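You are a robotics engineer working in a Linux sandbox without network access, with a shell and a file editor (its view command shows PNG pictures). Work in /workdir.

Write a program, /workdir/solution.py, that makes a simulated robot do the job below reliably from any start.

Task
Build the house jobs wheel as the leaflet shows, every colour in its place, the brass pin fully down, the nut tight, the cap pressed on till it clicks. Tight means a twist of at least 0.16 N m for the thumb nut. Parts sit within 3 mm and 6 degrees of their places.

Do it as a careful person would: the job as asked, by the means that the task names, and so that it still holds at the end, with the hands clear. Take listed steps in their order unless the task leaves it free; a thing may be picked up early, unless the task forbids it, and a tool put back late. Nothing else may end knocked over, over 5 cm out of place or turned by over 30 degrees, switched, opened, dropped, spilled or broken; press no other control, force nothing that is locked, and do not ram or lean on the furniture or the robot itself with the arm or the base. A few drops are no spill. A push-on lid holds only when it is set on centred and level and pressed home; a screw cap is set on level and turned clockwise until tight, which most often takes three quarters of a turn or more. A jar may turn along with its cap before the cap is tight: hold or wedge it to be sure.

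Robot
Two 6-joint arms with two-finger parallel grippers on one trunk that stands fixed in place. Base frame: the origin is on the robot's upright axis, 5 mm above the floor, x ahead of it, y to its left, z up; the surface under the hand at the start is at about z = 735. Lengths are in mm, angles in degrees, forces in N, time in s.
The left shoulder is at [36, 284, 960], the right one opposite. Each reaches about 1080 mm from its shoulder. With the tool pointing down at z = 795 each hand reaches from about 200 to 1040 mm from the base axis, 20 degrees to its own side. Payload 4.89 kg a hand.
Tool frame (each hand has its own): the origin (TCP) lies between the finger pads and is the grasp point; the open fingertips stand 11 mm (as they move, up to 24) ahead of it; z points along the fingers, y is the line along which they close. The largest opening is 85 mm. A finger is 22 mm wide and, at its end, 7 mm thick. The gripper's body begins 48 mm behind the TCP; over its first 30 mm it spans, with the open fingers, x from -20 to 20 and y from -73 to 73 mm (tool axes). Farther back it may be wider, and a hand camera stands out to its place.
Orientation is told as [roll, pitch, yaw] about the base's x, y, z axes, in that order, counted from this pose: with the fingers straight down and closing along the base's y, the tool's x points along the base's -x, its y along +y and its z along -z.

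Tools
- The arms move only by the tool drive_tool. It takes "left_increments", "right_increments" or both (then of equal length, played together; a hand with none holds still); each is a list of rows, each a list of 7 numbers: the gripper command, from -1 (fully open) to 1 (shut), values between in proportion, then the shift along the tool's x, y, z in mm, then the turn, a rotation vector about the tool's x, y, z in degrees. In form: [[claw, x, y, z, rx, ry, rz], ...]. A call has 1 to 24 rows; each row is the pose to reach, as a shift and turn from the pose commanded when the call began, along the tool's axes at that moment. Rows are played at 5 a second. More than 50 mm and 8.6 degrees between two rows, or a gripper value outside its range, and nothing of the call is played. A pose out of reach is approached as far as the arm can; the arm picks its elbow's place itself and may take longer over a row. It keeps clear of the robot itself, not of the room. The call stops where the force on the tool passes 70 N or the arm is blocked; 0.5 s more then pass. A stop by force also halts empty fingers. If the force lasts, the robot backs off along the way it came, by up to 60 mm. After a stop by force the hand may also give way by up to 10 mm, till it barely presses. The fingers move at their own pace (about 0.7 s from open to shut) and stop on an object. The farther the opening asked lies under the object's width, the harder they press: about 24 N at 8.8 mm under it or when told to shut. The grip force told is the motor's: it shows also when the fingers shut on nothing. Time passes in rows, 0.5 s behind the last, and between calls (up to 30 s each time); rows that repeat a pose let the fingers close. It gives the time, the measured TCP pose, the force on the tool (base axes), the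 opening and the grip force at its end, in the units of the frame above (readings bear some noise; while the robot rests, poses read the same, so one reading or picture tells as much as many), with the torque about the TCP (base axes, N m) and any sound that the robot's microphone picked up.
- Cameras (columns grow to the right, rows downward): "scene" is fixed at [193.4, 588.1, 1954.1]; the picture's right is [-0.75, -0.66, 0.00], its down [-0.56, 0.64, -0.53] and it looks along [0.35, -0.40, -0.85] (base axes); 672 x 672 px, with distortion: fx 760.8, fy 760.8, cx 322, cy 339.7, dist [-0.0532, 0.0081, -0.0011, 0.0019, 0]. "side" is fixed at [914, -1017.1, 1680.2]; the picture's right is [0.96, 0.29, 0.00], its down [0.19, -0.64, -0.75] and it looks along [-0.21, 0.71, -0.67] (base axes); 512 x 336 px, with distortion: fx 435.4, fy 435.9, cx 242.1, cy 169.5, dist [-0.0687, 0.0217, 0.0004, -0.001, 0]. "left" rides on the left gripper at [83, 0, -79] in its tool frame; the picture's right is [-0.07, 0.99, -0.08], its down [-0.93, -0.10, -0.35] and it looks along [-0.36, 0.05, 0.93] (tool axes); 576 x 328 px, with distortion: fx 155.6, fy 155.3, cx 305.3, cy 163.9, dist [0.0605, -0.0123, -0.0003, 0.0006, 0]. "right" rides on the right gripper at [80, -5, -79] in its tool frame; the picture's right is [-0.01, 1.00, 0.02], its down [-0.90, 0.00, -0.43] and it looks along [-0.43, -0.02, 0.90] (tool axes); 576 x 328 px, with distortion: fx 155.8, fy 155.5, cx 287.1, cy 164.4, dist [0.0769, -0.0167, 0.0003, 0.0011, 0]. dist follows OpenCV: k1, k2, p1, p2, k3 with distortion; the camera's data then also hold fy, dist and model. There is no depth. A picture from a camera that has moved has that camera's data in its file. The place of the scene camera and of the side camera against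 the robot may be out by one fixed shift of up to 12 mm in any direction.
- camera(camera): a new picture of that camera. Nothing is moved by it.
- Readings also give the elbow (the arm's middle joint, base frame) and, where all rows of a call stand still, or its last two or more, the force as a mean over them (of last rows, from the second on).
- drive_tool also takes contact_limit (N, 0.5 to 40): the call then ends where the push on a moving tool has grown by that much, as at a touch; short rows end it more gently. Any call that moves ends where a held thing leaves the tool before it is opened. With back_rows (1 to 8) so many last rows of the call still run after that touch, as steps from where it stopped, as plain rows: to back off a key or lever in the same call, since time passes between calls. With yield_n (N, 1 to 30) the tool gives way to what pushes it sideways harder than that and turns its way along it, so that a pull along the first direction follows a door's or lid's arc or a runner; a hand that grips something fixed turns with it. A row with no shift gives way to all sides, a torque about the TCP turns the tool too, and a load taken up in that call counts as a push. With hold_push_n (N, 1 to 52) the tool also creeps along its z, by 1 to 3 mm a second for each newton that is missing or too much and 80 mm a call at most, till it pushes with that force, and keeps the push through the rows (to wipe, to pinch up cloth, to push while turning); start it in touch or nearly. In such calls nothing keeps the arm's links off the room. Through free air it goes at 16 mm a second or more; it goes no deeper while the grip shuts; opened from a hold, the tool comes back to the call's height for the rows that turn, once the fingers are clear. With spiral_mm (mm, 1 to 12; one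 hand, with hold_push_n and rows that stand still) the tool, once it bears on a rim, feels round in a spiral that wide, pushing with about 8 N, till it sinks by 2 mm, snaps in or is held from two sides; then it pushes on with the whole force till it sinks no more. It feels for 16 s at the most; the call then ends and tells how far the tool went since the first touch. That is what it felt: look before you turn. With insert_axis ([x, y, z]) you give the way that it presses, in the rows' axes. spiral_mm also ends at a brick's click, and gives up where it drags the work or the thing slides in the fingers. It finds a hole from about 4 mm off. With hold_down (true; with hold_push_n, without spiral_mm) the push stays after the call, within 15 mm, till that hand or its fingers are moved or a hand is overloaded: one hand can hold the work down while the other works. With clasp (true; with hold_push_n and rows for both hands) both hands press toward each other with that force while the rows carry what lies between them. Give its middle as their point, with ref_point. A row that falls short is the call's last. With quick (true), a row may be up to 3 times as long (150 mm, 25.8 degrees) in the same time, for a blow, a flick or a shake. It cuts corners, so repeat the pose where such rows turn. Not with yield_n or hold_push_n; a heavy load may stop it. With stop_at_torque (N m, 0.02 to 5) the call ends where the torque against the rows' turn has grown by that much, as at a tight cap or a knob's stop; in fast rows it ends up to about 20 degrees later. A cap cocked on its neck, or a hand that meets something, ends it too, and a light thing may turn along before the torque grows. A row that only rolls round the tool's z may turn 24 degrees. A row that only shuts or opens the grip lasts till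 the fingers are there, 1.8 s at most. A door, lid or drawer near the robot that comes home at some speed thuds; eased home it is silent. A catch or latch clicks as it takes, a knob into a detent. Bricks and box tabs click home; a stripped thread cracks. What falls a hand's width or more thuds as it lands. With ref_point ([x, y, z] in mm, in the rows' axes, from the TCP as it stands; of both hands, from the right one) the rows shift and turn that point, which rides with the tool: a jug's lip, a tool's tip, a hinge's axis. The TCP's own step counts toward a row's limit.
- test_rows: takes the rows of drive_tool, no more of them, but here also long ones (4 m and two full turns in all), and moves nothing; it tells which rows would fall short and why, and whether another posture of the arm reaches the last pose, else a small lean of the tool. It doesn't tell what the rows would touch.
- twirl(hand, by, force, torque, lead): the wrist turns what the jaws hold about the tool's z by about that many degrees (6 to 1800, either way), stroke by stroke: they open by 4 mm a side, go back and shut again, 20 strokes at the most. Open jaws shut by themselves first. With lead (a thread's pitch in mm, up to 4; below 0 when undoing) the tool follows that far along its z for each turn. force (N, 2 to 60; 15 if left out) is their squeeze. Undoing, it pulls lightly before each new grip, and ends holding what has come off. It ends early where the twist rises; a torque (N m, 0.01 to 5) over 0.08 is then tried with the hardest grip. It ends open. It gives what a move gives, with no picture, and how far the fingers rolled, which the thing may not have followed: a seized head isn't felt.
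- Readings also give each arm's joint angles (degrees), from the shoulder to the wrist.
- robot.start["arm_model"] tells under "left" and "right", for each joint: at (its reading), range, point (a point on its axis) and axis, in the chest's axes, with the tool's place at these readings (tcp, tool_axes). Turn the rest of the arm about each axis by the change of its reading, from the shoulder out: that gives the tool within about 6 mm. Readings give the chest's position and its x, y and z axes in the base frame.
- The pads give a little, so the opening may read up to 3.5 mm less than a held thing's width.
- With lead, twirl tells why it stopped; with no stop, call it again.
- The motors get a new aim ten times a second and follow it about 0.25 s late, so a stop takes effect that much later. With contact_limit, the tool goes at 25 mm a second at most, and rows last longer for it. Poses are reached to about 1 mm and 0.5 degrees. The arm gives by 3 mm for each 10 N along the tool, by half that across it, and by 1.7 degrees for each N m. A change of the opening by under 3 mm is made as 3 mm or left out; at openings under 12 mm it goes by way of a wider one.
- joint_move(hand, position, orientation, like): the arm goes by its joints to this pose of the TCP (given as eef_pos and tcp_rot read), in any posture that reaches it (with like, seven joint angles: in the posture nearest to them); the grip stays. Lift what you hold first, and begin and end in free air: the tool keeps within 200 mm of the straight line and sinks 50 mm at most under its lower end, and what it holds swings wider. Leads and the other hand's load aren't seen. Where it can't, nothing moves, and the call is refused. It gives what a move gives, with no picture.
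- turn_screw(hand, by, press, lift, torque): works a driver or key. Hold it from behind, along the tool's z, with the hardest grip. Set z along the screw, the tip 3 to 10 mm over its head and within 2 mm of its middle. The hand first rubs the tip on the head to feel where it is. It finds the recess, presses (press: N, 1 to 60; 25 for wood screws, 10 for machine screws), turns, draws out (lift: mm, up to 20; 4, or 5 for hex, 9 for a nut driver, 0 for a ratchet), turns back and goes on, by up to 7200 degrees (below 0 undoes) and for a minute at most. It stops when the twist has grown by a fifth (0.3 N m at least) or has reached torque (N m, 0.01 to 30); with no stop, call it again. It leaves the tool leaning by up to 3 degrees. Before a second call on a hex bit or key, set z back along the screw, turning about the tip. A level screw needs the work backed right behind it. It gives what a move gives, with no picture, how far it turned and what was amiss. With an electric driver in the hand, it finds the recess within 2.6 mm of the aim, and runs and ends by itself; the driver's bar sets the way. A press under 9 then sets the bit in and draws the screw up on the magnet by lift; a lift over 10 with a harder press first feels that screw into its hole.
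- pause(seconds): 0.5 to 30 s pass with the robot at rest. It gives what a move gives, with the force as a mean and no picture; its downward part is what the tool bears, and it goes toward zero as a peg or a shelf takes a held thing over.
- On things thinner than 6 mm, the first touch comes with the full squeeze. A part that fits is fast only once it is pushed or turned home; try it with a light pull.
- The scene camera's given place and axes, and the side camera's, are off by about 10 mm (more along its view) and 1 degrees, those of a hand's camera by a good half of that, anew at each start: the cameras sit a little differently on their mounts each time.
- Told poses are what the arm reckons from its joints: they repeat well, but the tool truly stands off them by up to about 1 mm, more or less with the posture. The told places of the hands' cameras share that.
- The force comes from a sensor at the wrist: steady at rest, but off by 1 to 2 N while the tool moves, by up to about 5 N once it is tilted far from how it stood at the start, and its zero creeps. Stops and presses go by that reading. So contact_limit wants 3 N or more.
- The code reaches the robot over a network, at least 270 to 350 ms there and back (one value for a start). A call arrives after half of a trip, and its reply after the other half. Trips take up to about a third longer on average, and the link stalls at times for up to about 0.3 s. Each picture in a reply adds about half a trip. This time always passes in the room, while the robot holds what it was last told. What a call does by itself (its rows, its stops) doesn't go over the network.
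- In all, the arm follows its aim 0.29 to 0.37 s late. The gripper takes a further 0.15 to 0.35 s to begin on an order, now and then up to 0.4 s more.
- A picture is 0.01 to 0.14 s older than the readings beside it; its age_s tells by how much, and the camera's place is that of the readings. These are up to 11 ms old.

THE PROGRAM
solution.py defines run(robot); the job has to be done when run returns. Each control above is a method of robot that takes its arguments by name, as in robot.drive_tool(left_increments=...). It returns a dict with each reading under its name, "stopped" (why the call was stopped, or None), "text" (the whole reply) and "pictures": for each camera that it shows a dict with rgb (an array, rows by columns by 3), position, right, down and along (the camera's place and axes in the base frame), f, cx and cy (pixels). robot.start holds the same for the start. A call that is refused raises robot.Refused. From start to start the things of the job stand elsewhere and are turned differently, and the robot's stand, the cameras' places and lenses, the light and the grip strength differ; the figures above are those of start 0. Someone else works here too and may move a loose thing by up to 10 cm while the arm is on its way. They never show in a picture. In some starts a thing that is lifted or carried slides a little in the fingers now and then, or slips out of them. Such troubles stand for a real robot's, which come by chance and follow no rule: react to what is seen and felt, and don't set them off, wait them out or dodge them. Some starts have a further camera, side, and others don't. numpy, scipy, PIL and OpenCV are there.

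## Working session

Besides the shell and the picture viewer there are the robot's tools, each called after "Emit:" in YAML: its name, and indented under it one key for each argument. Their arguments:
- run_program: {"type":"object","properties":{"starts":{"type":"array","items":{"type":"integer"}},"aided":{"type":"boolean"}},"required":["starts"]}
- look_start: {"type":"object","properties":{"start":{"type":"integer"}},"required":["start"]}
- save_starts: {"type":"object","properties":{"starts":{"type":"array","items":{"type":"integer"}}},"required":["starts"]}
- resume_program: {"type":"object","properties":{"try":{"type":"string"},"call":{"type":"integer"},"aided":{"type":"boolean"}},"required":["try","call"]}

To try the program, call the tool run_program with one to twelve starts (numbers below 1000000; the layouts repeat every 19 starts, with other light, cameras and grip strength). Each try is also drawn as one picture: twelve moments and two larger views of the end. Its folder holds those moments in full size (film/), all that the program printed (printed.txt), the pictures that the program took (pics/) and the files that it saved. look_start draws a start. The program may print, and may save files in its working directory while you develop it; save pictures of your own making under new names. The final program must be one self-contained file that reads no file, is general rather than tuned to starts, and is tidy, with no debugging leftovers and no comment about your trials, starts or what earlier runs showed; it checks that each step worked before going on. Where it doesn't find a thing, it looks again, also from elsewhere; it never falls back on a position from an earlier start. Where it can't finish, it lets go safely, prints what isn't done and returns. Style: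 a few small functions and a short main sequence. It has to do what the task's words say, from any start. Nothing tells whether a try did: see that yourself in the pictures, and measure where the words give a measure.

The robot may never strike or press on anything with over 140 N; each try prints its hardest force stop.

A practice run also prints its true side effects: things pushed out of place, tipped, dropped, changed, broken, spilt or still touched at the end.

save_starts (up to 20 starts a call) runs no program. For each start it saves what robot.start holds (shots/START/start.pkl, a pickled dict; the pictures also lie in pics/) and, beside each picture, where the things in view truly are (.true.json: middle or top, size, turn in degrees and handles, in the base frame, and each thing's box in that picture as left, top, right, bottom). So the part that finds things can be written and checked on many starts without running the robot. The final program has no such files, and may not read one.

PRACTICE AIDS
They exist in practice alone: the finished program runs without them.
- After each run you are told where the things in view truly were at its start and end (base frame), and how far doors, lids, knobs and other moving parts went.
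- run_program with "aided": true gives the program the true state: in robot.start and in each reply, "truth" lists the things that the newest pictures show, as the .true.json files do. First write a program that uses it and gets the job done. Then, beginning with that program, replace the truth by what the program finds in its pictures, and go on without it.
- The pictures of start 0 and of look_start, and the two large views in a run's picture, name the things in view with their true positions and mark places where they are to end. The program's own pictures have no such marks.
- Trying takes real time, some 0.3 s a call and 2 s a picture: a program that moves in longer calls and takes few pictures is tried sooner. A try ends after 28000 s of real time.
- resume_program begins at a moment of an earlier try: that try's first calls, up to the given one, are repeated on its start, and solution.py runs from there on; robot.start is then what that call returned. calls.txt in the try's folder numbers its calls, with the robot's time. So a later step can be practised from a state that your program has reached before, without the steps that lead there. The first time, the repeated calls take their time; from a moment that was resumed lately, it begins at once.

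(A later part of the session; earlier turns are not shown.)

```bash
cd /workdir; cmp solution.py dev/final_c.py && echo same; wc -l solution.py; cd dev; cat t87.py; cat t88.py
```

```text
same
1072 solution.py
import glob,cv2,json,sys,numpy as np
from u import sheet
ims=[]
for d in sorted(glob.glob('/workdir/runs/'+sys.argv[1])):
    F=[f for f in sorted(glob.glob(d+'/pics/*.png')) if '/000_' not in f]
    J=[json.load(open(f[:-4]+'.json')) for f in F]
    first_left=[i for i,f in enumerate(F) if 'left' in f][0]
    a=cv2.imread(F[first_left-8])[::-1,::-1][40:,138:438]; b=cv2.imread(F[-1])[::-1,::-1][40:,138:438]
    im=np.ascontiguousarray(np.hstack([a,b])); cv2.putText(im,d[-4:],(3,16),0,.6,(0,255,255),2); ims.append(im)
sheet(ims,3,rgb=False)
import glob,cv2,json,sys,numpy as np
from u import sheet
ims=[]
for d in sorted(glob.glob('/workdir/runs/'+sys.argv[1])):
    F=[f for f in sorted(glob.glob(d+'/pics/*.png')) if '/000_' not in f]
    J=[json.load(open(f[:-4]+'.json')) for f in F]; z=np.array([j['position'][2] for j in J])
    S=[i for i in range(len(F)-6) if np.ptp(z[[i+1,i+3,i+4,i+5,i+6]])<3 and z[i]<z[i+1]-10 and z[i+2]<z[i+1]-10]
    num=lambda i:F[i].split('/')[-1][:5]
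    print(d[-4:],len(F),[num(i) for i in S])
    for i in S[2:]:
        for k in(i-5,i-4,i-3,i-2,i-1,i+1):
            im=cv2.imread(F[k]); cv2.putText(im,d[-4:]+' '+num(k),(3,30),0,1,(0,255,255),2); ims.append(im)
sheet(ims,6,k=.52,rgb=False)
```

```bash
cd /workdir; cat solution.py | head -560
```

```text
"""Builds the house jobs wheel that the leaflet shows.

Lengths are in mm and angles in degrees. A pose is a 4 x 4 matrix; a thing's pose also holds its scale, so that
drawing sizes apply within it. A hand's z points from the TCP to the wrist, and its camera sits on its -x side.
"""
import re
from collections import namedtuple
from contextlib import suppress
from itertools import chain, permutations, product

import cv2
import numpy as np
from numpy.linalg import inv, norm
from scipy.ndimage import gaussian_filter1d
from scipy.optimize import least_squares
from scipy.spatial.transform import Rotation

UP = np.array([0, 0, 1.0])
X, Y, Z, ROLL, PITCH, YAW, SCALE = range(7)
QUARTERS = np.arange(4) * 90
TRAVEL = 140  # height of the TCP over the table between two places
REACH = 795  # longest stretch from the shoulder to the wrist
SLACK = 12  # how much wider than a part the fingers open
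GIVE = .45  # how far the arm's aim lies beyond the hand for each newton of push
TWIST = .25  # N m, with which the nut is tightened
WRIST = [0, 0, 242]  # where the wrist lies in the hand's frame
HEELS = [[-105, 0, 62], [55, 0, 75]]  # the corners of the hand that come lowest when it leans
# Yaw, pitch, distance and sideways shift of the views that calibrate a camera.
STATIONS = ((0, -32, 230), (-90, 8, 230), (-60, -22, 210), (25, -10, 180, -110), (25, -10, 180, 110), (0, -10, 330),
            (70, -22, 210), (100, 8, 230))


class Trouble(Exception):
    """A step could not be done."""


# ---------------------------------------------------------------- geometry

def frame(at=(0, 0, 0), yaw=0, pitch=0):
    (cy, cp), (sy, sp) = np.cos(np.radians([yaw, pitch])), np.sin(np.radians([yaw, pitch]))
    return np.array([[cy * cp, -sy, cy * sp, at[0]], [sy * cp, cy, sy * sp, at[1]], [-sp, 0, cp, at[2]], [0, 0, 0, 1]])


def nudge(amounts, axes=range(6)):
    """The change of pose by these amounts along these axes; SCALE counts in percent."""
    change = np.zeros(7)
    change[list(axes)] = amounts
    pose = frame(change[:3])
    pose[:3, :3] = cv2.Rodrigues(np.radians(change[3:6]))[0] * (1 + change[SCALE] / 100)
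    return pose


def scaling(scale):
    return np.diag([scale, scale, scale, 1])


def difference(start, end):
    """The shift and rotation vector that lead from one pose to another, in the first one's axes."""
    change = inv(start) @ end
    return np.r_[change[:3, 3], Rotation.from_matrix(change[:3, :3]).as_rotvec(degrees=True)]


def raised(pose, height):
    return frame(height * UP) @ pose


def apply(pose, points):
    return np.asarray(points) @ pose[:3, :3].T + pose[:3, 3]


def heading(pose):
    return np.degrees(np.arctan2(pose[1, 0], pose[0, 0]))


def unit(vectors):
    return vectors / (norm(vectors, axis=-1, keepdims=True) + 1e-9)


def polar(radius, angle, z=0):
    return np.stack(np.broadcast_arrays(radius * np.cos(np.radians(angle)), radius * np.sin(np.radians(angle)), z), -1)


def circle(radius, z=0, corners=24):
    return polar(radius, np.arange(corners) * 360 / corners, z)


def oblong(near, far, half_width, z=0):
    return np.array([[near, -half_width, z], [far, -half_width, z], [far, half_width, z], [near, half_width, z]])


def grid(centre, half, step):
    ticks = [np.arange(-span, span + step / 2, step) for span in np.broadcast_to(half, 2)]
    return np.stack(np.meshgrid(*ticks, [0]), -1)[:, :, 0] + centre


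def tip(opening):
    """How far the fingertips stand ahead of the TCP."""
    return np.sqrt(57 ** 2 - (opening / 2 - 6) ** 2) - 32.9


def hand_boxes(opening):
    """The low and the high corners of boxes round one half of a hand: pad, finger, links, palm, camera and wrist."""
    half, end = opening / 2, -tip(opening)
    return np.stack([([-11, half, end], [11, half + 8, 40]), ([-14, half, end + 28], [14, half + 22, 60]),
                     ([-20, half, end + 42], [20, half + 32, 80]), ([-20, -9, 48], [20, half + 9, 80]),
                     ([-105, -9, 62], [55, 45, 125]), ([-55, -9, 125], [55, 55, 300])], 1)


def room(pose, opening, points):
    """How far a hand at this pose stays from the nearest of the points."""
    (low, high), local = hand_boxes(opening), apply(inv(pose), points)[:, None]
    local[..., Y] = abs(local[..., Y])
    beyond = np.maximum(low - local, local - high)
    return (norm(beyond.clip(0), axis=-1) + beyond.max(-1).clip(None, 0)).min(initial=np.inf)


# ---------------------------------------------------------------- the kit

# Colours are log ratios to the grey table. Hues: angle, tolerance and strength. Greys: least and most lightness.
# Tints are the channel weights that make a colour stand out: coal is black beside a darker hole, steel grey on wood.
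HUES = {'teal': (-176, 20, .7), 'blue': (-145, 20, .7), 'purple': (-78, 35, .4), 'red': (3, 22, 1),
        'orange': (36, 16, 1.1), 'yellow': (50, 22, 1.1), 'green': (120, 35, .45), 'wood': (45, 28, .36)}
GREYS = {'white': (.2, 9), 'grey': (-.1, .6), 'black': (-9, -.15), 'coal': (-9, -.15), 'steel': (-.3, .6)}
CHROMA = np.exp(2j * np.pi / 3 * np.arange(3))
TINTS = {colour: (CHROMA / np.exp(1j * np.radians(hue))).real / strength for colour, (hue, _, strength) in HUES.items()}
TINTS.update(white=(.75, .75, .75), grey=(-2.5, 1.5, 6), black=(-1, -1, -1), coal=(1.5, 1.5, 1.5), pale=(2, 1.4, -.6),
             yellow=(.5, .25, -1.1), orange=(.8, -.5, -.5), steel=(-2.6, -.6, 3.2))


def looks(colour, shades):
    chroma, light = shades @ CHROMA, shades.mean(-1)
    if colour in GREYS:
        return (abs(chroma) < .22) & (light > GREYS[colour][0]) & (light < GREYS[colour][1])
    hue, tolerance, strength = HUES[colour]
    return (abs(np.angle(chroma / np.exp(1j * np.radians(hue)), deg=True)) < tolerance) & (abs(chroma) > .4 * strength)


def loop(corners, wall=0, hole=False):
    """Segments round a top face, which lies to their left. An end holds x, y, z, normal, wall height and hole."""
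    sides = zip(corners, np.roll(corners, -1, 0))
    points = np.concatenate([np.linspace(a, b, int(norm(b - a) / 10) + 1, endpoint=False) for a, b in sides])
    normals = unit(np.cross(np.roll(points, -1, 0) - np.roll(points, 1, 0), UP)[:, :2])
    ends = np.c_[points, normals, np.tile([wall, hole], (len(points), 1))]
    return np.stack([ends, np.roll(ends, -1, 0)], 1)


def holes(radius, centres):
    return np.concatenate([loop(circle(radius, 0, 8)[::-1] + centre, hole=True) for centre in centres])


def shell(shape, margin):
    """Rings round a shape at its foot, at half its height and at its top."""
    rim = shape.outline[shape.outline[:, 0, 6] == 0, 0]
    return np.array([np.c_[rim[:, :2] + margin * rim[:, 3:5], share * rim[:, Z]] for share in (0, .5, 1)])


def turns(step, span=360):
    return [frame(yaw=yaw) for yaw in range(0, span, step)]


# A way in which a thing rests: its outline, the step and the variants to seek it with, the height of the fingertips
# and the holds to take it with, how far short of its seat it is let go, and the thing's own upright frame.
Shape = namedtuple('Shape', 'colour outline step variants low holds rest upright',
                   defaults=(2, [frame()], 1.5, turns(15), 0, frame()))
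# A part: its shapes, its width in the grip, its height, how far it slips on, the turns that it may end in, and the
# push that the fingertips then give it.
Part = namedtuple('Part', 'shapes width height depth turns force', defaults=(turns(15), 0))


def lying(colour, profile, held_at, rest, low=1.5):
    """The shape of a round part on its side, from its radii along its length. A rounded wall holds minus its radius."""
    side, radius = np.multiply(profile, [1, -1]) - [held_at, 0], np.max(profile, 0)[1]
    corners = np.c_[np.r_[side, side[::-1] * [1, -1]], np.full(2 * len(side), radius)]
    outline = loop(np.linspace(corners, np.roll(corners, -1, 0), 3, endpoint=False, axis=1).reshape(-1, 3))
    along, across = outline[..., X], outline[..., Y]
    flanks, radii = along[:, 0] != along[:, 1], (side[:, Y] * (along[..., None] == side[:, X])).min(-1)
    bulge = np.sqrt((radii ** 2 - across ** 2).clip(0)) * ~flanks[:, None]
    outline[..., Z], outline[..., 5] = radius + bulge, 2 * bulge
    outline[flanks, :, 3:6] = np.stack([0 * across, np.sign(across), -abs(across)], -1)[flanks]
    return Shape(colour, outline, 2, turns(12), low, turns(180), rest, frame([-held_at, 0, radius], 0, 90))


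ARC, MID = np.linspace(-41, 41, 19), np.array([102.2, 0, 0])
PLATE = np.r_[loop(np.r_[polar(125.2, ARC, 9), polar(79.2, -ARC, 9)] - MID, 9),
              holes(3.4, polar(MID[0], np.array([-27, 27]), 9) - MID)]
WHEEL = np.r_[loop(circle(73.2, 8.2, 48)), holes(5.6, polar(56, QUARTERS, 8.2)),
              holes(3.6, polar(36, QUARTERS + 45, 8.2))]
PLATE_HOLDS = [frame(polar(MID[0], arc) - MID, arc + yaw) for arc in range(-32, 33, 8) for yaw in (90, 270)]
PLATES, PEGS = ('teal', 'black', 'orange', 'purple'), ('blue', 'green', 'yellow', 'red')
PARTS = {
    **{f'{colour} plate': Part([Shape(colour, PLATE, 4, turns(6), holds=PLATE_HOLDS)], 46.4, 9, 7, [frame()])
       for colour in PLATES},
    'spacer': Part([Shape('grey', np.r_[loop(circle(15, 8.8)), holes(4.9, [8.8 * UP])]),
                    lying('steel', [(0, 15), (8.8, 15)], 4.4, 9, low=8)], 30, 9, 60.6),
    'wheel': Part([Shape('white', WHEEL, 3, turns(5, 90), 10)], 26, 22, 51.6, turns(90)),
    'pin': Part([Shape('yellow', loop(circle(6.4, 38.2, 16), 13), 1.5, low=26.5),
                 lying('yellow', [(0, 2.6), (25, 2.6), (25, 6.4), (38, 6.4)], 30, 10),
                 Shape('yellow', loop(circle(6.4, 13, 16), 13), 1.5, upright=frame(38 * UP, 0, 180))],
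                13.4, 38, 25, force=10),
    # On the black plate, it is mainly the washer's still darker hole that shows.
    'washer': Part([Shape('black', loop(circle(13.1, 4.6), 4), low=1),
                    Shape('coal', np.r_[loop(circle(13.1, 4.6, 9)), loop(circle(4.6, 4.6)[::-1])], 1.5, low=1)],
                   26, 5, 29.6),
    'nut': Part([Shape('yellow', np.r_[loop(circle(13.6, 13.8), 6), holes(4.5, [13.5 * UP])], low=4, rest=8.5)],
                27, 14, 25.1),
    'cap': Part([Shape('white', loop(circle(7.8, 12, 16)), 1.5, low=4, rest=3.5),
                 lying('white', [(0, 7.8), (12, 7.8), (15.7, 5)], 11, 3.5)], 15, 16.5, 9.6, force=50),
    **{f'{colour} peg': Part([Shape(colour, loop(circle(9.8, 33.8), 21), low=14, rest=4),
                              lying(colour, [(0, 4.5), (12, 4.5), (12, 9.8), (34, 9.8)], 23, 4),
                              Shape(colour, loop(circle(9.8, 22), 22), low=3, upright=frame(34 * UP, 0, 180))],
                             20, 33, 12, force=25) for colour in PEGS},
}
SEATS = {'spacer': frame(), 'wheel': frame(9 * UP), 'pin': frame(polar(36, -45, -8)), 'washer': frame(31 * UP),
         'nut': frame(36 * UP), 'cap': frame(51 * UP)}
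PEG_SEAT = frame([56, 0, 5])
# The board's frame lies on its top at the post, with x toward the banner. Its bare wood is a square round the post.
RIM = loop(oblong(-135, 165, 135))
WOOD = Shape('wood', loop(oblong(-135, 135, 135)), 8, turns(3, 90))
BOARD = Shape('pale', np.r_[RIM[(abs(RIM.mean(1)[:, :2] - [15, 0]) < [138, 123]).any(1)],
                            loop(oblong(132.6, 158.2, 119.5, 1)[::-1])], 5, turns(90))
# The leaflet's frame lies at the middle of its front edge, from which the page rises with its drawing of the board.
SLOPE = frame(pitch=-60)
PANEL = SLOPE @ frame([45.3, -130, 0]) @ scaling(.247)
PAGE = loop(apply(SLOPE, oblong(0, 330, 220)))
LEAFLET = Shape('white', np.r_[PAGE[PAGE[:, :, Z].max(1) < 85], loop(apply(PANEL, oblong(-135, 165, 135))[::-1])], 5,
                [nudge(change, [YAW, SCALE]) for change in product(range(-24, 25, 3), range(-16, 10, 2))])
DRAWING = Shape('black', RIM, 5, turns(90))


# ---------------------------------------------------------------- seeing

def camera_pose(picture):
    pose = frame(picture['position'])
    pose[:3, :3] = Rotation.from_matrix(np.transpose([picture[k] for k in ('right', 'down', 'along')])).as_matrix()
    return pose


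def silhouette(outline, poses, eye):
    """The outline's segments at these poses, shifted up or down their walls to where the eye sees them end."""
    to_eye = (inv(poses) @ [*eye, 1])[..., None, None, :3] - outline[..., :3]
    facing, wall = (to_eye[..., :2] * outline[..., 3:5]).sum(-1), outline[..., 5]
    steep = (.5 + 2 * facing / (norm(to_eye[..., :2], axis=-1) + 1e-9)).clip(0, 1)
    rounded = -np.tan(np.arctan2(facing, abs(to_eye[..., Z])) / 2)
    points = outline[..., :3] - (wall * np.where(wall < 0, rounded, steep))[..., None] * UP
    return points @ np.swapaxes(poses[..., None, :3, :3], -1, -2) + poses[..., None, None, :3, 3]


class View:
    """A picture from a hand's camera."""

    def __init__(self, picture, hand, mount, opening, table, leaflet):
        self.lens, self.hand, self.mount, self.leaflet = picture, hand, mount, leaflet
        self.rgb = picture['rgb'].astype(np.float32)
        self.clear = np.pad(np.ones(np.subtract(self.rgb.shape[:2], 8), np.uint8), 4)
        for low, high, side in ((*box, side) for box in zip(*hand_boxes(opening)[:, :3]) for side in (1, -1)):
            self.hide(apply(hand, np.array(list(product(*zip(low - 1, high + 1)))) * [1, side, 1]))
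        spots = grid([680, 0, table], (330, 660), 15).reshape(-1, 3)
        colours = self.pixels(self.project(spots[None]))[0][self.sees(spots)].clip(0) + 8
        plain = colours[abs(np.log(colours) @ CHROMA) < .22]
        self.grey = np.median(plain if len(plain) > 9 else self.rgb.reshape(-1, 3) + 8, 0)

    @property
    def eye(self):
        return (self.hand @ self.mount)[:3, 3]

    def project(self, points):
        lens, (k1, k2, p1, p2) = self.lens, self.lens['dist'][:4]
        local = apply(inv(self.hand @ self.mount), points)
        flat = local[..., :2] / local[..., 2:].clip(1)
        r2 = (flat ** 2).sum(-1, keepdims=True).clip(0, (.6 * self.rgb.shape[1] / lens['f']) ** 2)
        gain = 1 + k1 * r2 + k2 * r2 ** 2 + 2 * (flat @ [[p2], [p1]]).clip(-.1, .1)
        return (flat * gain + r2 * [p2, p1]) * [lens['f'], lens['fy']] + [lens['cx'], lens['cy']]

    def pixels(self, where):
        return cv2.remap(self.rgb, where.astype(np.float32), None, cv2.INTER_CUBIC, borderValue=(np.nan,) * 3)

    def shades(self, where, sought=None):
        """Log ratios to the table's grey. Where the camera is dazzled, a sought colour has the benefit of the doubt."""
        pixels = self.pixels(where).clip(0)
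        shades, full = np.log((pixels + 8) / self.grey), pixels > 248
        if sought in HUES:
            return shades + (full & ~full[..., 2:]) * np.float32([.2, .08, 0])
        return shades + .2 * full.all(-1, keepdims=True) if sought == 'white' else shades

    def hide(self, corners):
        cv2.fillConvexPoly(self.clear, cv2.convexHull(np.int32(self.project(corners).round())), 0)

    def sees(self, points):
        """Which of the points lie in the picture, neither behind the fingers nor behind the leaflet."""
        where = np.int32(self.project(points).round().clip(0, np.subtract(self.clear.shape[::-1], 1)))
< truncated lines 291-299 >
...rd normals in the picture."""
        ends = self.project(segments)
        return ends.mean(-2), unit((ends[..., 1, :] - ends[..., 0, :])[..., ::-1] * [-1, 1])

    def contrast(self, shape, poses):
        """How well the shape stands out at each pose, from 0 to 1."""
        middles, normals = self.across(silhouette(shape.outline, poses, self.eye))
        normals *= (.6 + .8 * shape.step * self.lens['f'] / norm(poses[:, :3, 3] - self.eye, axis=1))[:, None, None]
        inside, outside = (self.shades(middles + side * normals, shape.colour) for side in (-1, 1))
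        steps = np.nan_to_num(np.tanh(2 * (inside - outside) @ TINTS[shape.colour]))
        return (steps.clip(0) * looks(shape.colour, inside)).mean(1)

    def edges(self, shape, pose, reach):
        """Seeks the edges within reach pixels: the segments found, their spots and normals, and the count in sight."""
        segments = silhouette(shape.outline, pose, self.eye)
        (middles, normals), seen = self.across(segments), self.sees(segments.mean(1))
        steps = np.arange(-reach - 1.5, reach + 1.6, .5)
        tints = np.where(shape.outline[:, :1, 6:], TINTS['white'], TINTS[shape.colour])
        lines = (self.pixels(middles[:, None] + steps[:, None] * normals[:, None]) / self.grey * tints).sum(-1)
        falls = np.nan_to_num(-gaussian_filter1d(lines, 1.2, order=1, mode='nearest'))
        steepest = falls[:, 3:-3].argmax(1) + 3
        before, peak, after = (falls[np.arange(len(falls)), steepest + i] for i in (-1, 0, 1))
        seen &= np.isfinite(lines[:, len(steps) // 2])
        found = seen & (peak > np.maximum(before, after)) & (np.minimum(before, after) > .02)
        offsets = steps[steepest] + .25 * (before - after) / np.minimum(before - 2 * peak + after, -1e-6)
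        return shape.outline[found], (middles + offsets[:, None] * normals)[found], normals[found], seen.sum()


def candidates(views, shape, places, scale, allowed):
    """Rough scores and poses on a grid of places, from how the shape's top face shows in the views laid together."""
    tops = places + UP * scale * shape.outline[0, 0, Z]
    alike, strength, count = np.zeros((3, *places.shape[:2]), np.float32)
    for view in views:
        near = np.ix_(abs(tops[:, 0, Y] - view.eye[Y]) < 420, abs(tops[0, :, X] - view.eye[X]) < 420)
        if tops[near].size:
            shades, seen = np.nan_to_num(view.shades(view.project(tops[near]), shape.colour)), view.sees(tops[near])
            alike[near] = np.maximum(alike[near], seen & looks(shape.colour, shades))
            strength[near] += seen * np.tanh(shades @ TINTS[shape.colour])
            count[near] += seen
    for variant in shape.variants:
        variant = variant @ scaling(scale)
        rim, normals = shape.outline[:, 0, :2] / shape.step, shape.outline[:, 0, 3:5]
        cells = np.int32(np.round([rim - normals, rim + normals] @ variant[:2, :2].T))
        inner, outer = kernels = np.zeros((2, *[2 * abs(cells).max() + 1] * 2))
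        for kernel, ring in zip(kernels, cells):
            np.add.at(kernel, tuple(ring.T[::-1] + len(kernel) // 2), 1 / len(ring))
        cover = cv2.filter2D(alike, -1, inner, borderType=cv2.BORDER_CONSTANT) * allowed
        scores = cover * cv2.filter2D(strength / count.clip(1), -1, inner - outer, borderType=cv2.BORDER_CONSTANT)
        likely = (cover > .4) & (scores > .05)
        yield scores[likely], variant + np.pad(places[likely][..., None], ((0, 0), (0, 1), (3, 0)))


def search(views, shape, places, scale=1, allowed=True):
    """Where on a grid of places the views show the shape best: a score and a pose."""
    scores, poses = map(np.concatenate, zip(*candidates(views, shape, places, scale, allowed)))
    if not len(poses):
        return 0, frame(places.mean((0, 1)))
    for keep, stride in ((10000, len(shape.outline) // 12), (1000, 1)):
        poses = poses[np.argsort(-scores)[:keep]]
        sums, counts = np.zeros(len(poses)), np.full(len(poses), .3)
        for view in views:
            tops = poses[:, :3, 3] + UP * scale * shape.outline[0, 0, Z]
            seen = view.sees(tops) & (norm(tops - view.eye, axis=1) < 520)
            if seen.any():
                sums[seen] += view.contrast(shape._replace(outline=shape.outline[::stride]), poses[seen])
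                counts[seen] += 1
        scores = sums / counts
    return scores.max(), poses[scores.argmax()]


def fit(views, shape, place, unknowns, reaches, damping=.3):
    """Lays the shape at place(x) on the views' edges: the pose, and the share of edges that agree in the worst view."""
    def misses(x):
        pose = place(x)
        return [((view.project(silhouette(outline, pose, view.eye).mean(1)) - spots) * normals).sum(1)
                for view, (outline, spots, normals, _) in zip(views, edges)]

    x = np.zeros(unknowns)
    for reach in reaches:
        edges = [view.edges(shape, place(x), reach) for view in views]
        x = x + least_squares(lambda step: np.concatenate([*misses(x + step), damping * step]), 0 * x,
                              loss='cauchy', f_scale=reach / 4, max_nfev=15).x
    return place(x), min(np.sum(abs(miss) < 1.2) / max(edge[3], 8) for miss, edge in zip(misses(x), edges))


def refine(views, shape, pose, axes=(), doubt=1):
    """Fits the shape's place on its level, its yaw if it has one, and any further axes."""
    axes = [X, Y, *axes] + [YAW] * (len(shape.variants) > 1)
    reaches = *np.arange(doubt + .5, 1, -1) * shape.step, 3, 2
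    return fit(views, shape, lambda x: pose @ nudge(x, axes), len(axes), reaches)


def best(fits):
    return max(fits, key=lambda fitted: fitted[1])


def align(view, shape, pose):
    """Refines a pose whose yaw may be well off."""
    yaws = (0, -6, 6, -12, 12, -18, 18) if len(shape.variants) > 1 else (0,)
    pose, _ = best(refine([view], shape, pose @ frame(yaw=yaw)) for yaw in yaws)
    return refine([view], shape, pose, doubt=0)


def in_hand(view, shape, held):
    """A held part's pose in the hand's frame. It may have slid down, and a large one may have turned or sagged."""
    level, large = frame(view.hand[:3, 3], heading(view.hand)), shape.step > 2
    axes, yaws = ([Z, X, Y, YAW, PITCH], (0, -6, 6, -12, 12)) if large else ([Z], (0,))

    def settle(pose, reaches):
        return fit([view], shape, lambda x: level @ nudge(x, axes) @ inv(level) @ pose, len(axes), reaches)

    guesses = [level @ frame(-slip * UP, yaw) @ inv(level) @ view.hand @ held for slip in (0, 3, 6) for yaw in yaws]
    pose, _ = best(settle(guess, (6, 3, 2) if large else (3, 2)) for guess in guesses)
    pose, share = settle(pose, (3, 2))
    return inv(view.hand) @ pose if share > .7 else held


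def locate(views, shape, pose, table):
    """Fits a loose part, which may lie on the table, on something else, or aslant."""
    slanted, most = refine(views, shape, pose, [Z, PITCH] + [ROLL] * round(shape.upright[Z, Z]), shape.step - 1)
    flat, share = refine(views, shape, frame(pose[:3, 3], heading(pose)) @ scaling(norm(pose[:3, X])), [Z])
    if flat[Z, 3] < table + 3.5:
        flat, share = refine(views, shape, raised(flat, table - flat[Z, 3]))
    aslant = most > max(.7, share + .15) and slanted[Z, 3] > table + 1 and slanted[Z, Z] > .75
    return (slanted, most) if aslant else (flat, share)


def calibrate(views, board, mount):
    """Fits the board and the camera's mount to the views together: the pose, the share of edges and the mount."""
    def place(x):
        for view in views:
            view.mount = mount @ nudge(x[5:])
        return board @ nudge(x[:5], [X, Y, Z, YAW, SCALE])

    for shape, reaches in ((BOARD._replace(colour='wood'), (25, 15, 8)), (BOARD, (4, 2))):
        board, share = fit(views, shape, place, 11, reaches, .02)
        mount = views[0].mount
    return board, share, mount


def colour_order(view, drawing, colours, radius, size):
    """The order of four colours round the drawing's post, anticlockwise from the banner, or None if it is unclear."""
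    def chroma(spots):
        return np.median(view.shades(view.project(apply(drawing, spots))), 1) @ CHROMA

    seen = chroma(polar(radius, QUARTERS)[:, None] + circle(size)) - chroma(polar(170, np.r_[70:110, 250:290])[None])
    misfit = {colour: abs(np.angle(seen / np.exp(1j * np.radians(HUES[colour][0])))) if colour in HUES
              else 3 * abs(seen) for colour in colours}
    worst, order = min((norm([misfit[c][i] for i, c in enumerate(order)]), order) for order in permutations(colours))
    return order if worst < 1.2 else None


def labelled(views, plate):
    """Whether the white letters show on a plate's upper face."""
    spots = apply(plate, grid(9 * UP, (14, 22), 1.5))
    return any(np.ptp(np.nanpercentile(view.shades(view.project(spots)).min(-1), [30, 95])) > .35 for view in views)


def clutter(views, shape, pose, table):
    """Points of the things that stand on the table round a part."""
    points = np.array([grid([*pose[:2, 3], table + height], 120, 3).reshape(-1, 3) for height in (2, 12, 22)])
    filled, empty = np.zeros((2, *points.shape[:2]), bool)
    for view in views:
        where, other = view.project(points), np.ones(view.rgb.shape[:2], np.uint8)
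        for ring in shell(shape, 5):
            cv2.fillPoly(other, [np.int32(view.project(apply(pose, ring)) + .5)], 0)
        shades, seen = view.shades(where), view.sees(points) & view.sees(points + 12 * view.hand[:3, X])
        thing = (abs(shades @ CHROMA) > .2) | (abs(shades.mean(-1) + .12) > .3)
        filled |= seen & thing & (cv2.remap(other, np.float32(where), None, cv2.INTER_NEAREST) > 0)
        empty |= seen & ~thing
    return points[np.logical_and.accumulate(filled & ~empty)]


# ---------------------------------------------------------------- moving

class Hand:
    """An arm with its gripper and its camera. It keeps its own estimate of the board, which shares the arm's errors."""

    def __init__(self, robot, side):
        self.robot, self.side, self.sign = robot, side, 1 if side == 'left' else -1
        self.base = np.add(robot.start['chest position'], robot.start['arm_model'][side]['point'][0])
        self.clicked = False
        self.read(robot.start)
        self.aim, self.opening, self.table, self.board, self.leaflet, self.views = self.pose, 85, 737, None, None, []
        lens = robot.start['pictures'][side]
        self.mount = self.told_mount = inv(self.pose) @ camera_pose(lens)
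        self.zoom, self.rear = max(1, lens['f'] / 175), np.arctan(lens['cy'] / lens['fy']) - np.arcsin(self.mount[X, Z])

    def read(self, reply):
        self.reply, self.width = reply, reply[f'{self.side}_gripper_width']
        self.pose = frame(reply[f'{self.side}_eef_pos'])
        self.pose[:3, :3] = Rotation.from_euler('xyz', reply[f'{self.side}_tcp_rot'], degrees=True).as_matrix()
        for sound in re.findall(r'\b(snap|click|pop)', reply['text'].partition('heard')[2]):
            self.clicked = sound != 'pop'

    @property
    def scale(self):
        return norm(self.board[:3, X])

    def posture(self, pose):
        """How far the arm stretches at this pose, the roll of its last joint, and the height of the forearm's end."""
        wrist, offset = apply(pose, WRIST) - self.base, -127 * self.sign
        bearing = np.arctan2(wrist[Y], wrist[X]) - np.arcsin(offset / max(128, norm(wrist[:2])))
        sideways = np.array([-np.sin(bearing), np.cos(bearing), 0])
        ahead = unit(np.cross(sideways, pose[:3, Z]))
        roll = np.degrees(np.arctan2(-ahead @ pose[:3, Y], ahead @ pose[:3, X]))
        forearm = wrist - 100 * ahead - offset * sideways
        return norm(forearm), roll, self.base[Z] + forearm[Z] - self.table

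    def cost(self, pose, opening, things, floor):
        """How awkward a pose is among the points of things, over a floor; infinite if it can't be taken."""
        (stretch, roll, forearm), lifted = self.posture(pose), self.posture(raised(pose, TRAVEL - 20))[0]
        cramped = norm((apply(pose, WRIST) - self.base)[:2]) < 290 or apply(pose, HEELS)[:, Z].min() < floor + 6
        if cramped or max(stretch, lifted) > REACH or abs(roll) > 168 or forearm < 145 or pose[Z, Z] < .15:
            return np.inf
        page_gap = room(pose, opening, apply(self.leaflet @ SLOPE, grid([165, 0, 0], (165, 220), 22).reshape(-1, 3)))
        gap = min(room(pose, opening, things), page_gap - 12)
        return max(0, 10 - gap) ** 2 + abs(roll) / 30 + 40 * norm(pose[:2, Z]) if page_gap > 6 else np.inf

    def safe(self, pose):
        """The pose, drawn back toward the shoulder till it is in reach and free to turn before the leaflet."""
        sweep = 110 if self.opening else 150
        while self.posture(pose)[0] > REACH or (self.leaflet is not None and apply(
                inv(self.leaflet @ SLOPE) @ pose, [0 * UP, 200 * UP])[:, Z].min() < sweep):
            pose = frame(10 * unit((self.base - pose[:3, 3]) * [1, 1, 0])) @ pose
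        return pose

    def between(self, start, end, share):
        """A pose on the way between two others that turns the wrist the way round that its joint allows."""
        pose = (1 - share) * start + share * end
        pose[:3, :3] = Rotation.align_vectors([pose[:3, Z]], [UP])[0].as_matrix()
        roll = (1 - share) * self.posture(start)[1] + share * self.posture(end)[1]
        return pose @ frame(yaw=roll - self.posture(pose)[1])

    def drive(self, poses, **options):
        """Plays the poses as rows, and tells whether they ran to their end."""
        for first in range(0, len(poses), 24):
            rows = [[1 - self.opening / 42.5, *difference(self.aim, pose) * [-1, 1, -1, -1, 1, -1]]
                    for pose in poses[first:first + 24]]
            self.read(self.robot.drive_tool(**{f'{self.side}_increments': np.array(rows).tolist()}, **options))
            self.aim = poses[first + len(rows) - 1]
            if self.reply['stopped'] or 'out of reach' in self.reply['text']:
                self.aim = self.pose
                return False
        return True

    def follow(self, corners):
        """Moves briskly through the corners."""
        poses = []
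        for start, end in zip([self.aim, *corners], corners):
            way = [self.between(start, end, share) for share in np.linspace(0, 1, 9)]
            steps = norm(np.reshape([difference(*pair) for pair in zip(way, way[1:])], (8, 2, 3)), axis=2)
            if steps.max() > .02:
                rows = int(8 * (steps / [44, 7.6]).max()) + 1
                poses += [self.between(start, end, (row + 1) / rows) for row in range(rows)] + [end]
        self.drive(poses or [self.aim])
        if self.reply['stopped']:
            raise Trouble(self.reply['stopped'])

    def go(self, pose):
        """Travels to a pose: up, across before the leaflet, and down."""
        start, end = (raised(p, max(0, self.table + TRAVEL - p[Z, 3])) for p in (self.aim, pose))
```

```bash
cd /workdir/dev; python t87.py '036*'; cp /workdir/v/a.png /workdir/v/c036.png; python t88.py '036*'; cp /workdir/v/a.png /workdir/v/s036.png; python -c "
import cv2
print(cv2.imread('/workdir/v/c036.png').shape, cv2.imread('/workdir/v/s036.png').shape)"
```

```text
4001 179 ['032_r', '074_l', '108_l', '125_r', '207_l', '224_r', '377_r', '393_l']
4002 120 ['032_r', '074_l']
4004 133 ['032_r', '074_l', '102_l']
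4005 121 ['032_r', '074_l']
4007 122 ['032_r', '075_l']
4008 139 ['032_r', '074_l', '277_r', '293_l']
4009 130 ['032_r', '096_l']
4011 177 ['032_r', '074_l', '109_l', '126_r', '209_l', '226_r', '330_r', '346_l']
4012 153 ['032_r', '074_l', '223_l', '308_r', '324_l']
4014 235 ['032_r', '074_l', '118_l', '135_r', '189_l', '245_l', '261_r', '355_r', '371_l', '659_r', '674_l', '708_r', '723_l']
4016 121 ['032_r', '074_l']
4017 144 ['045_r', '087_l', '315_r', '331_l']
(1152, 1800, 3) (5301, 1800, 3)
```

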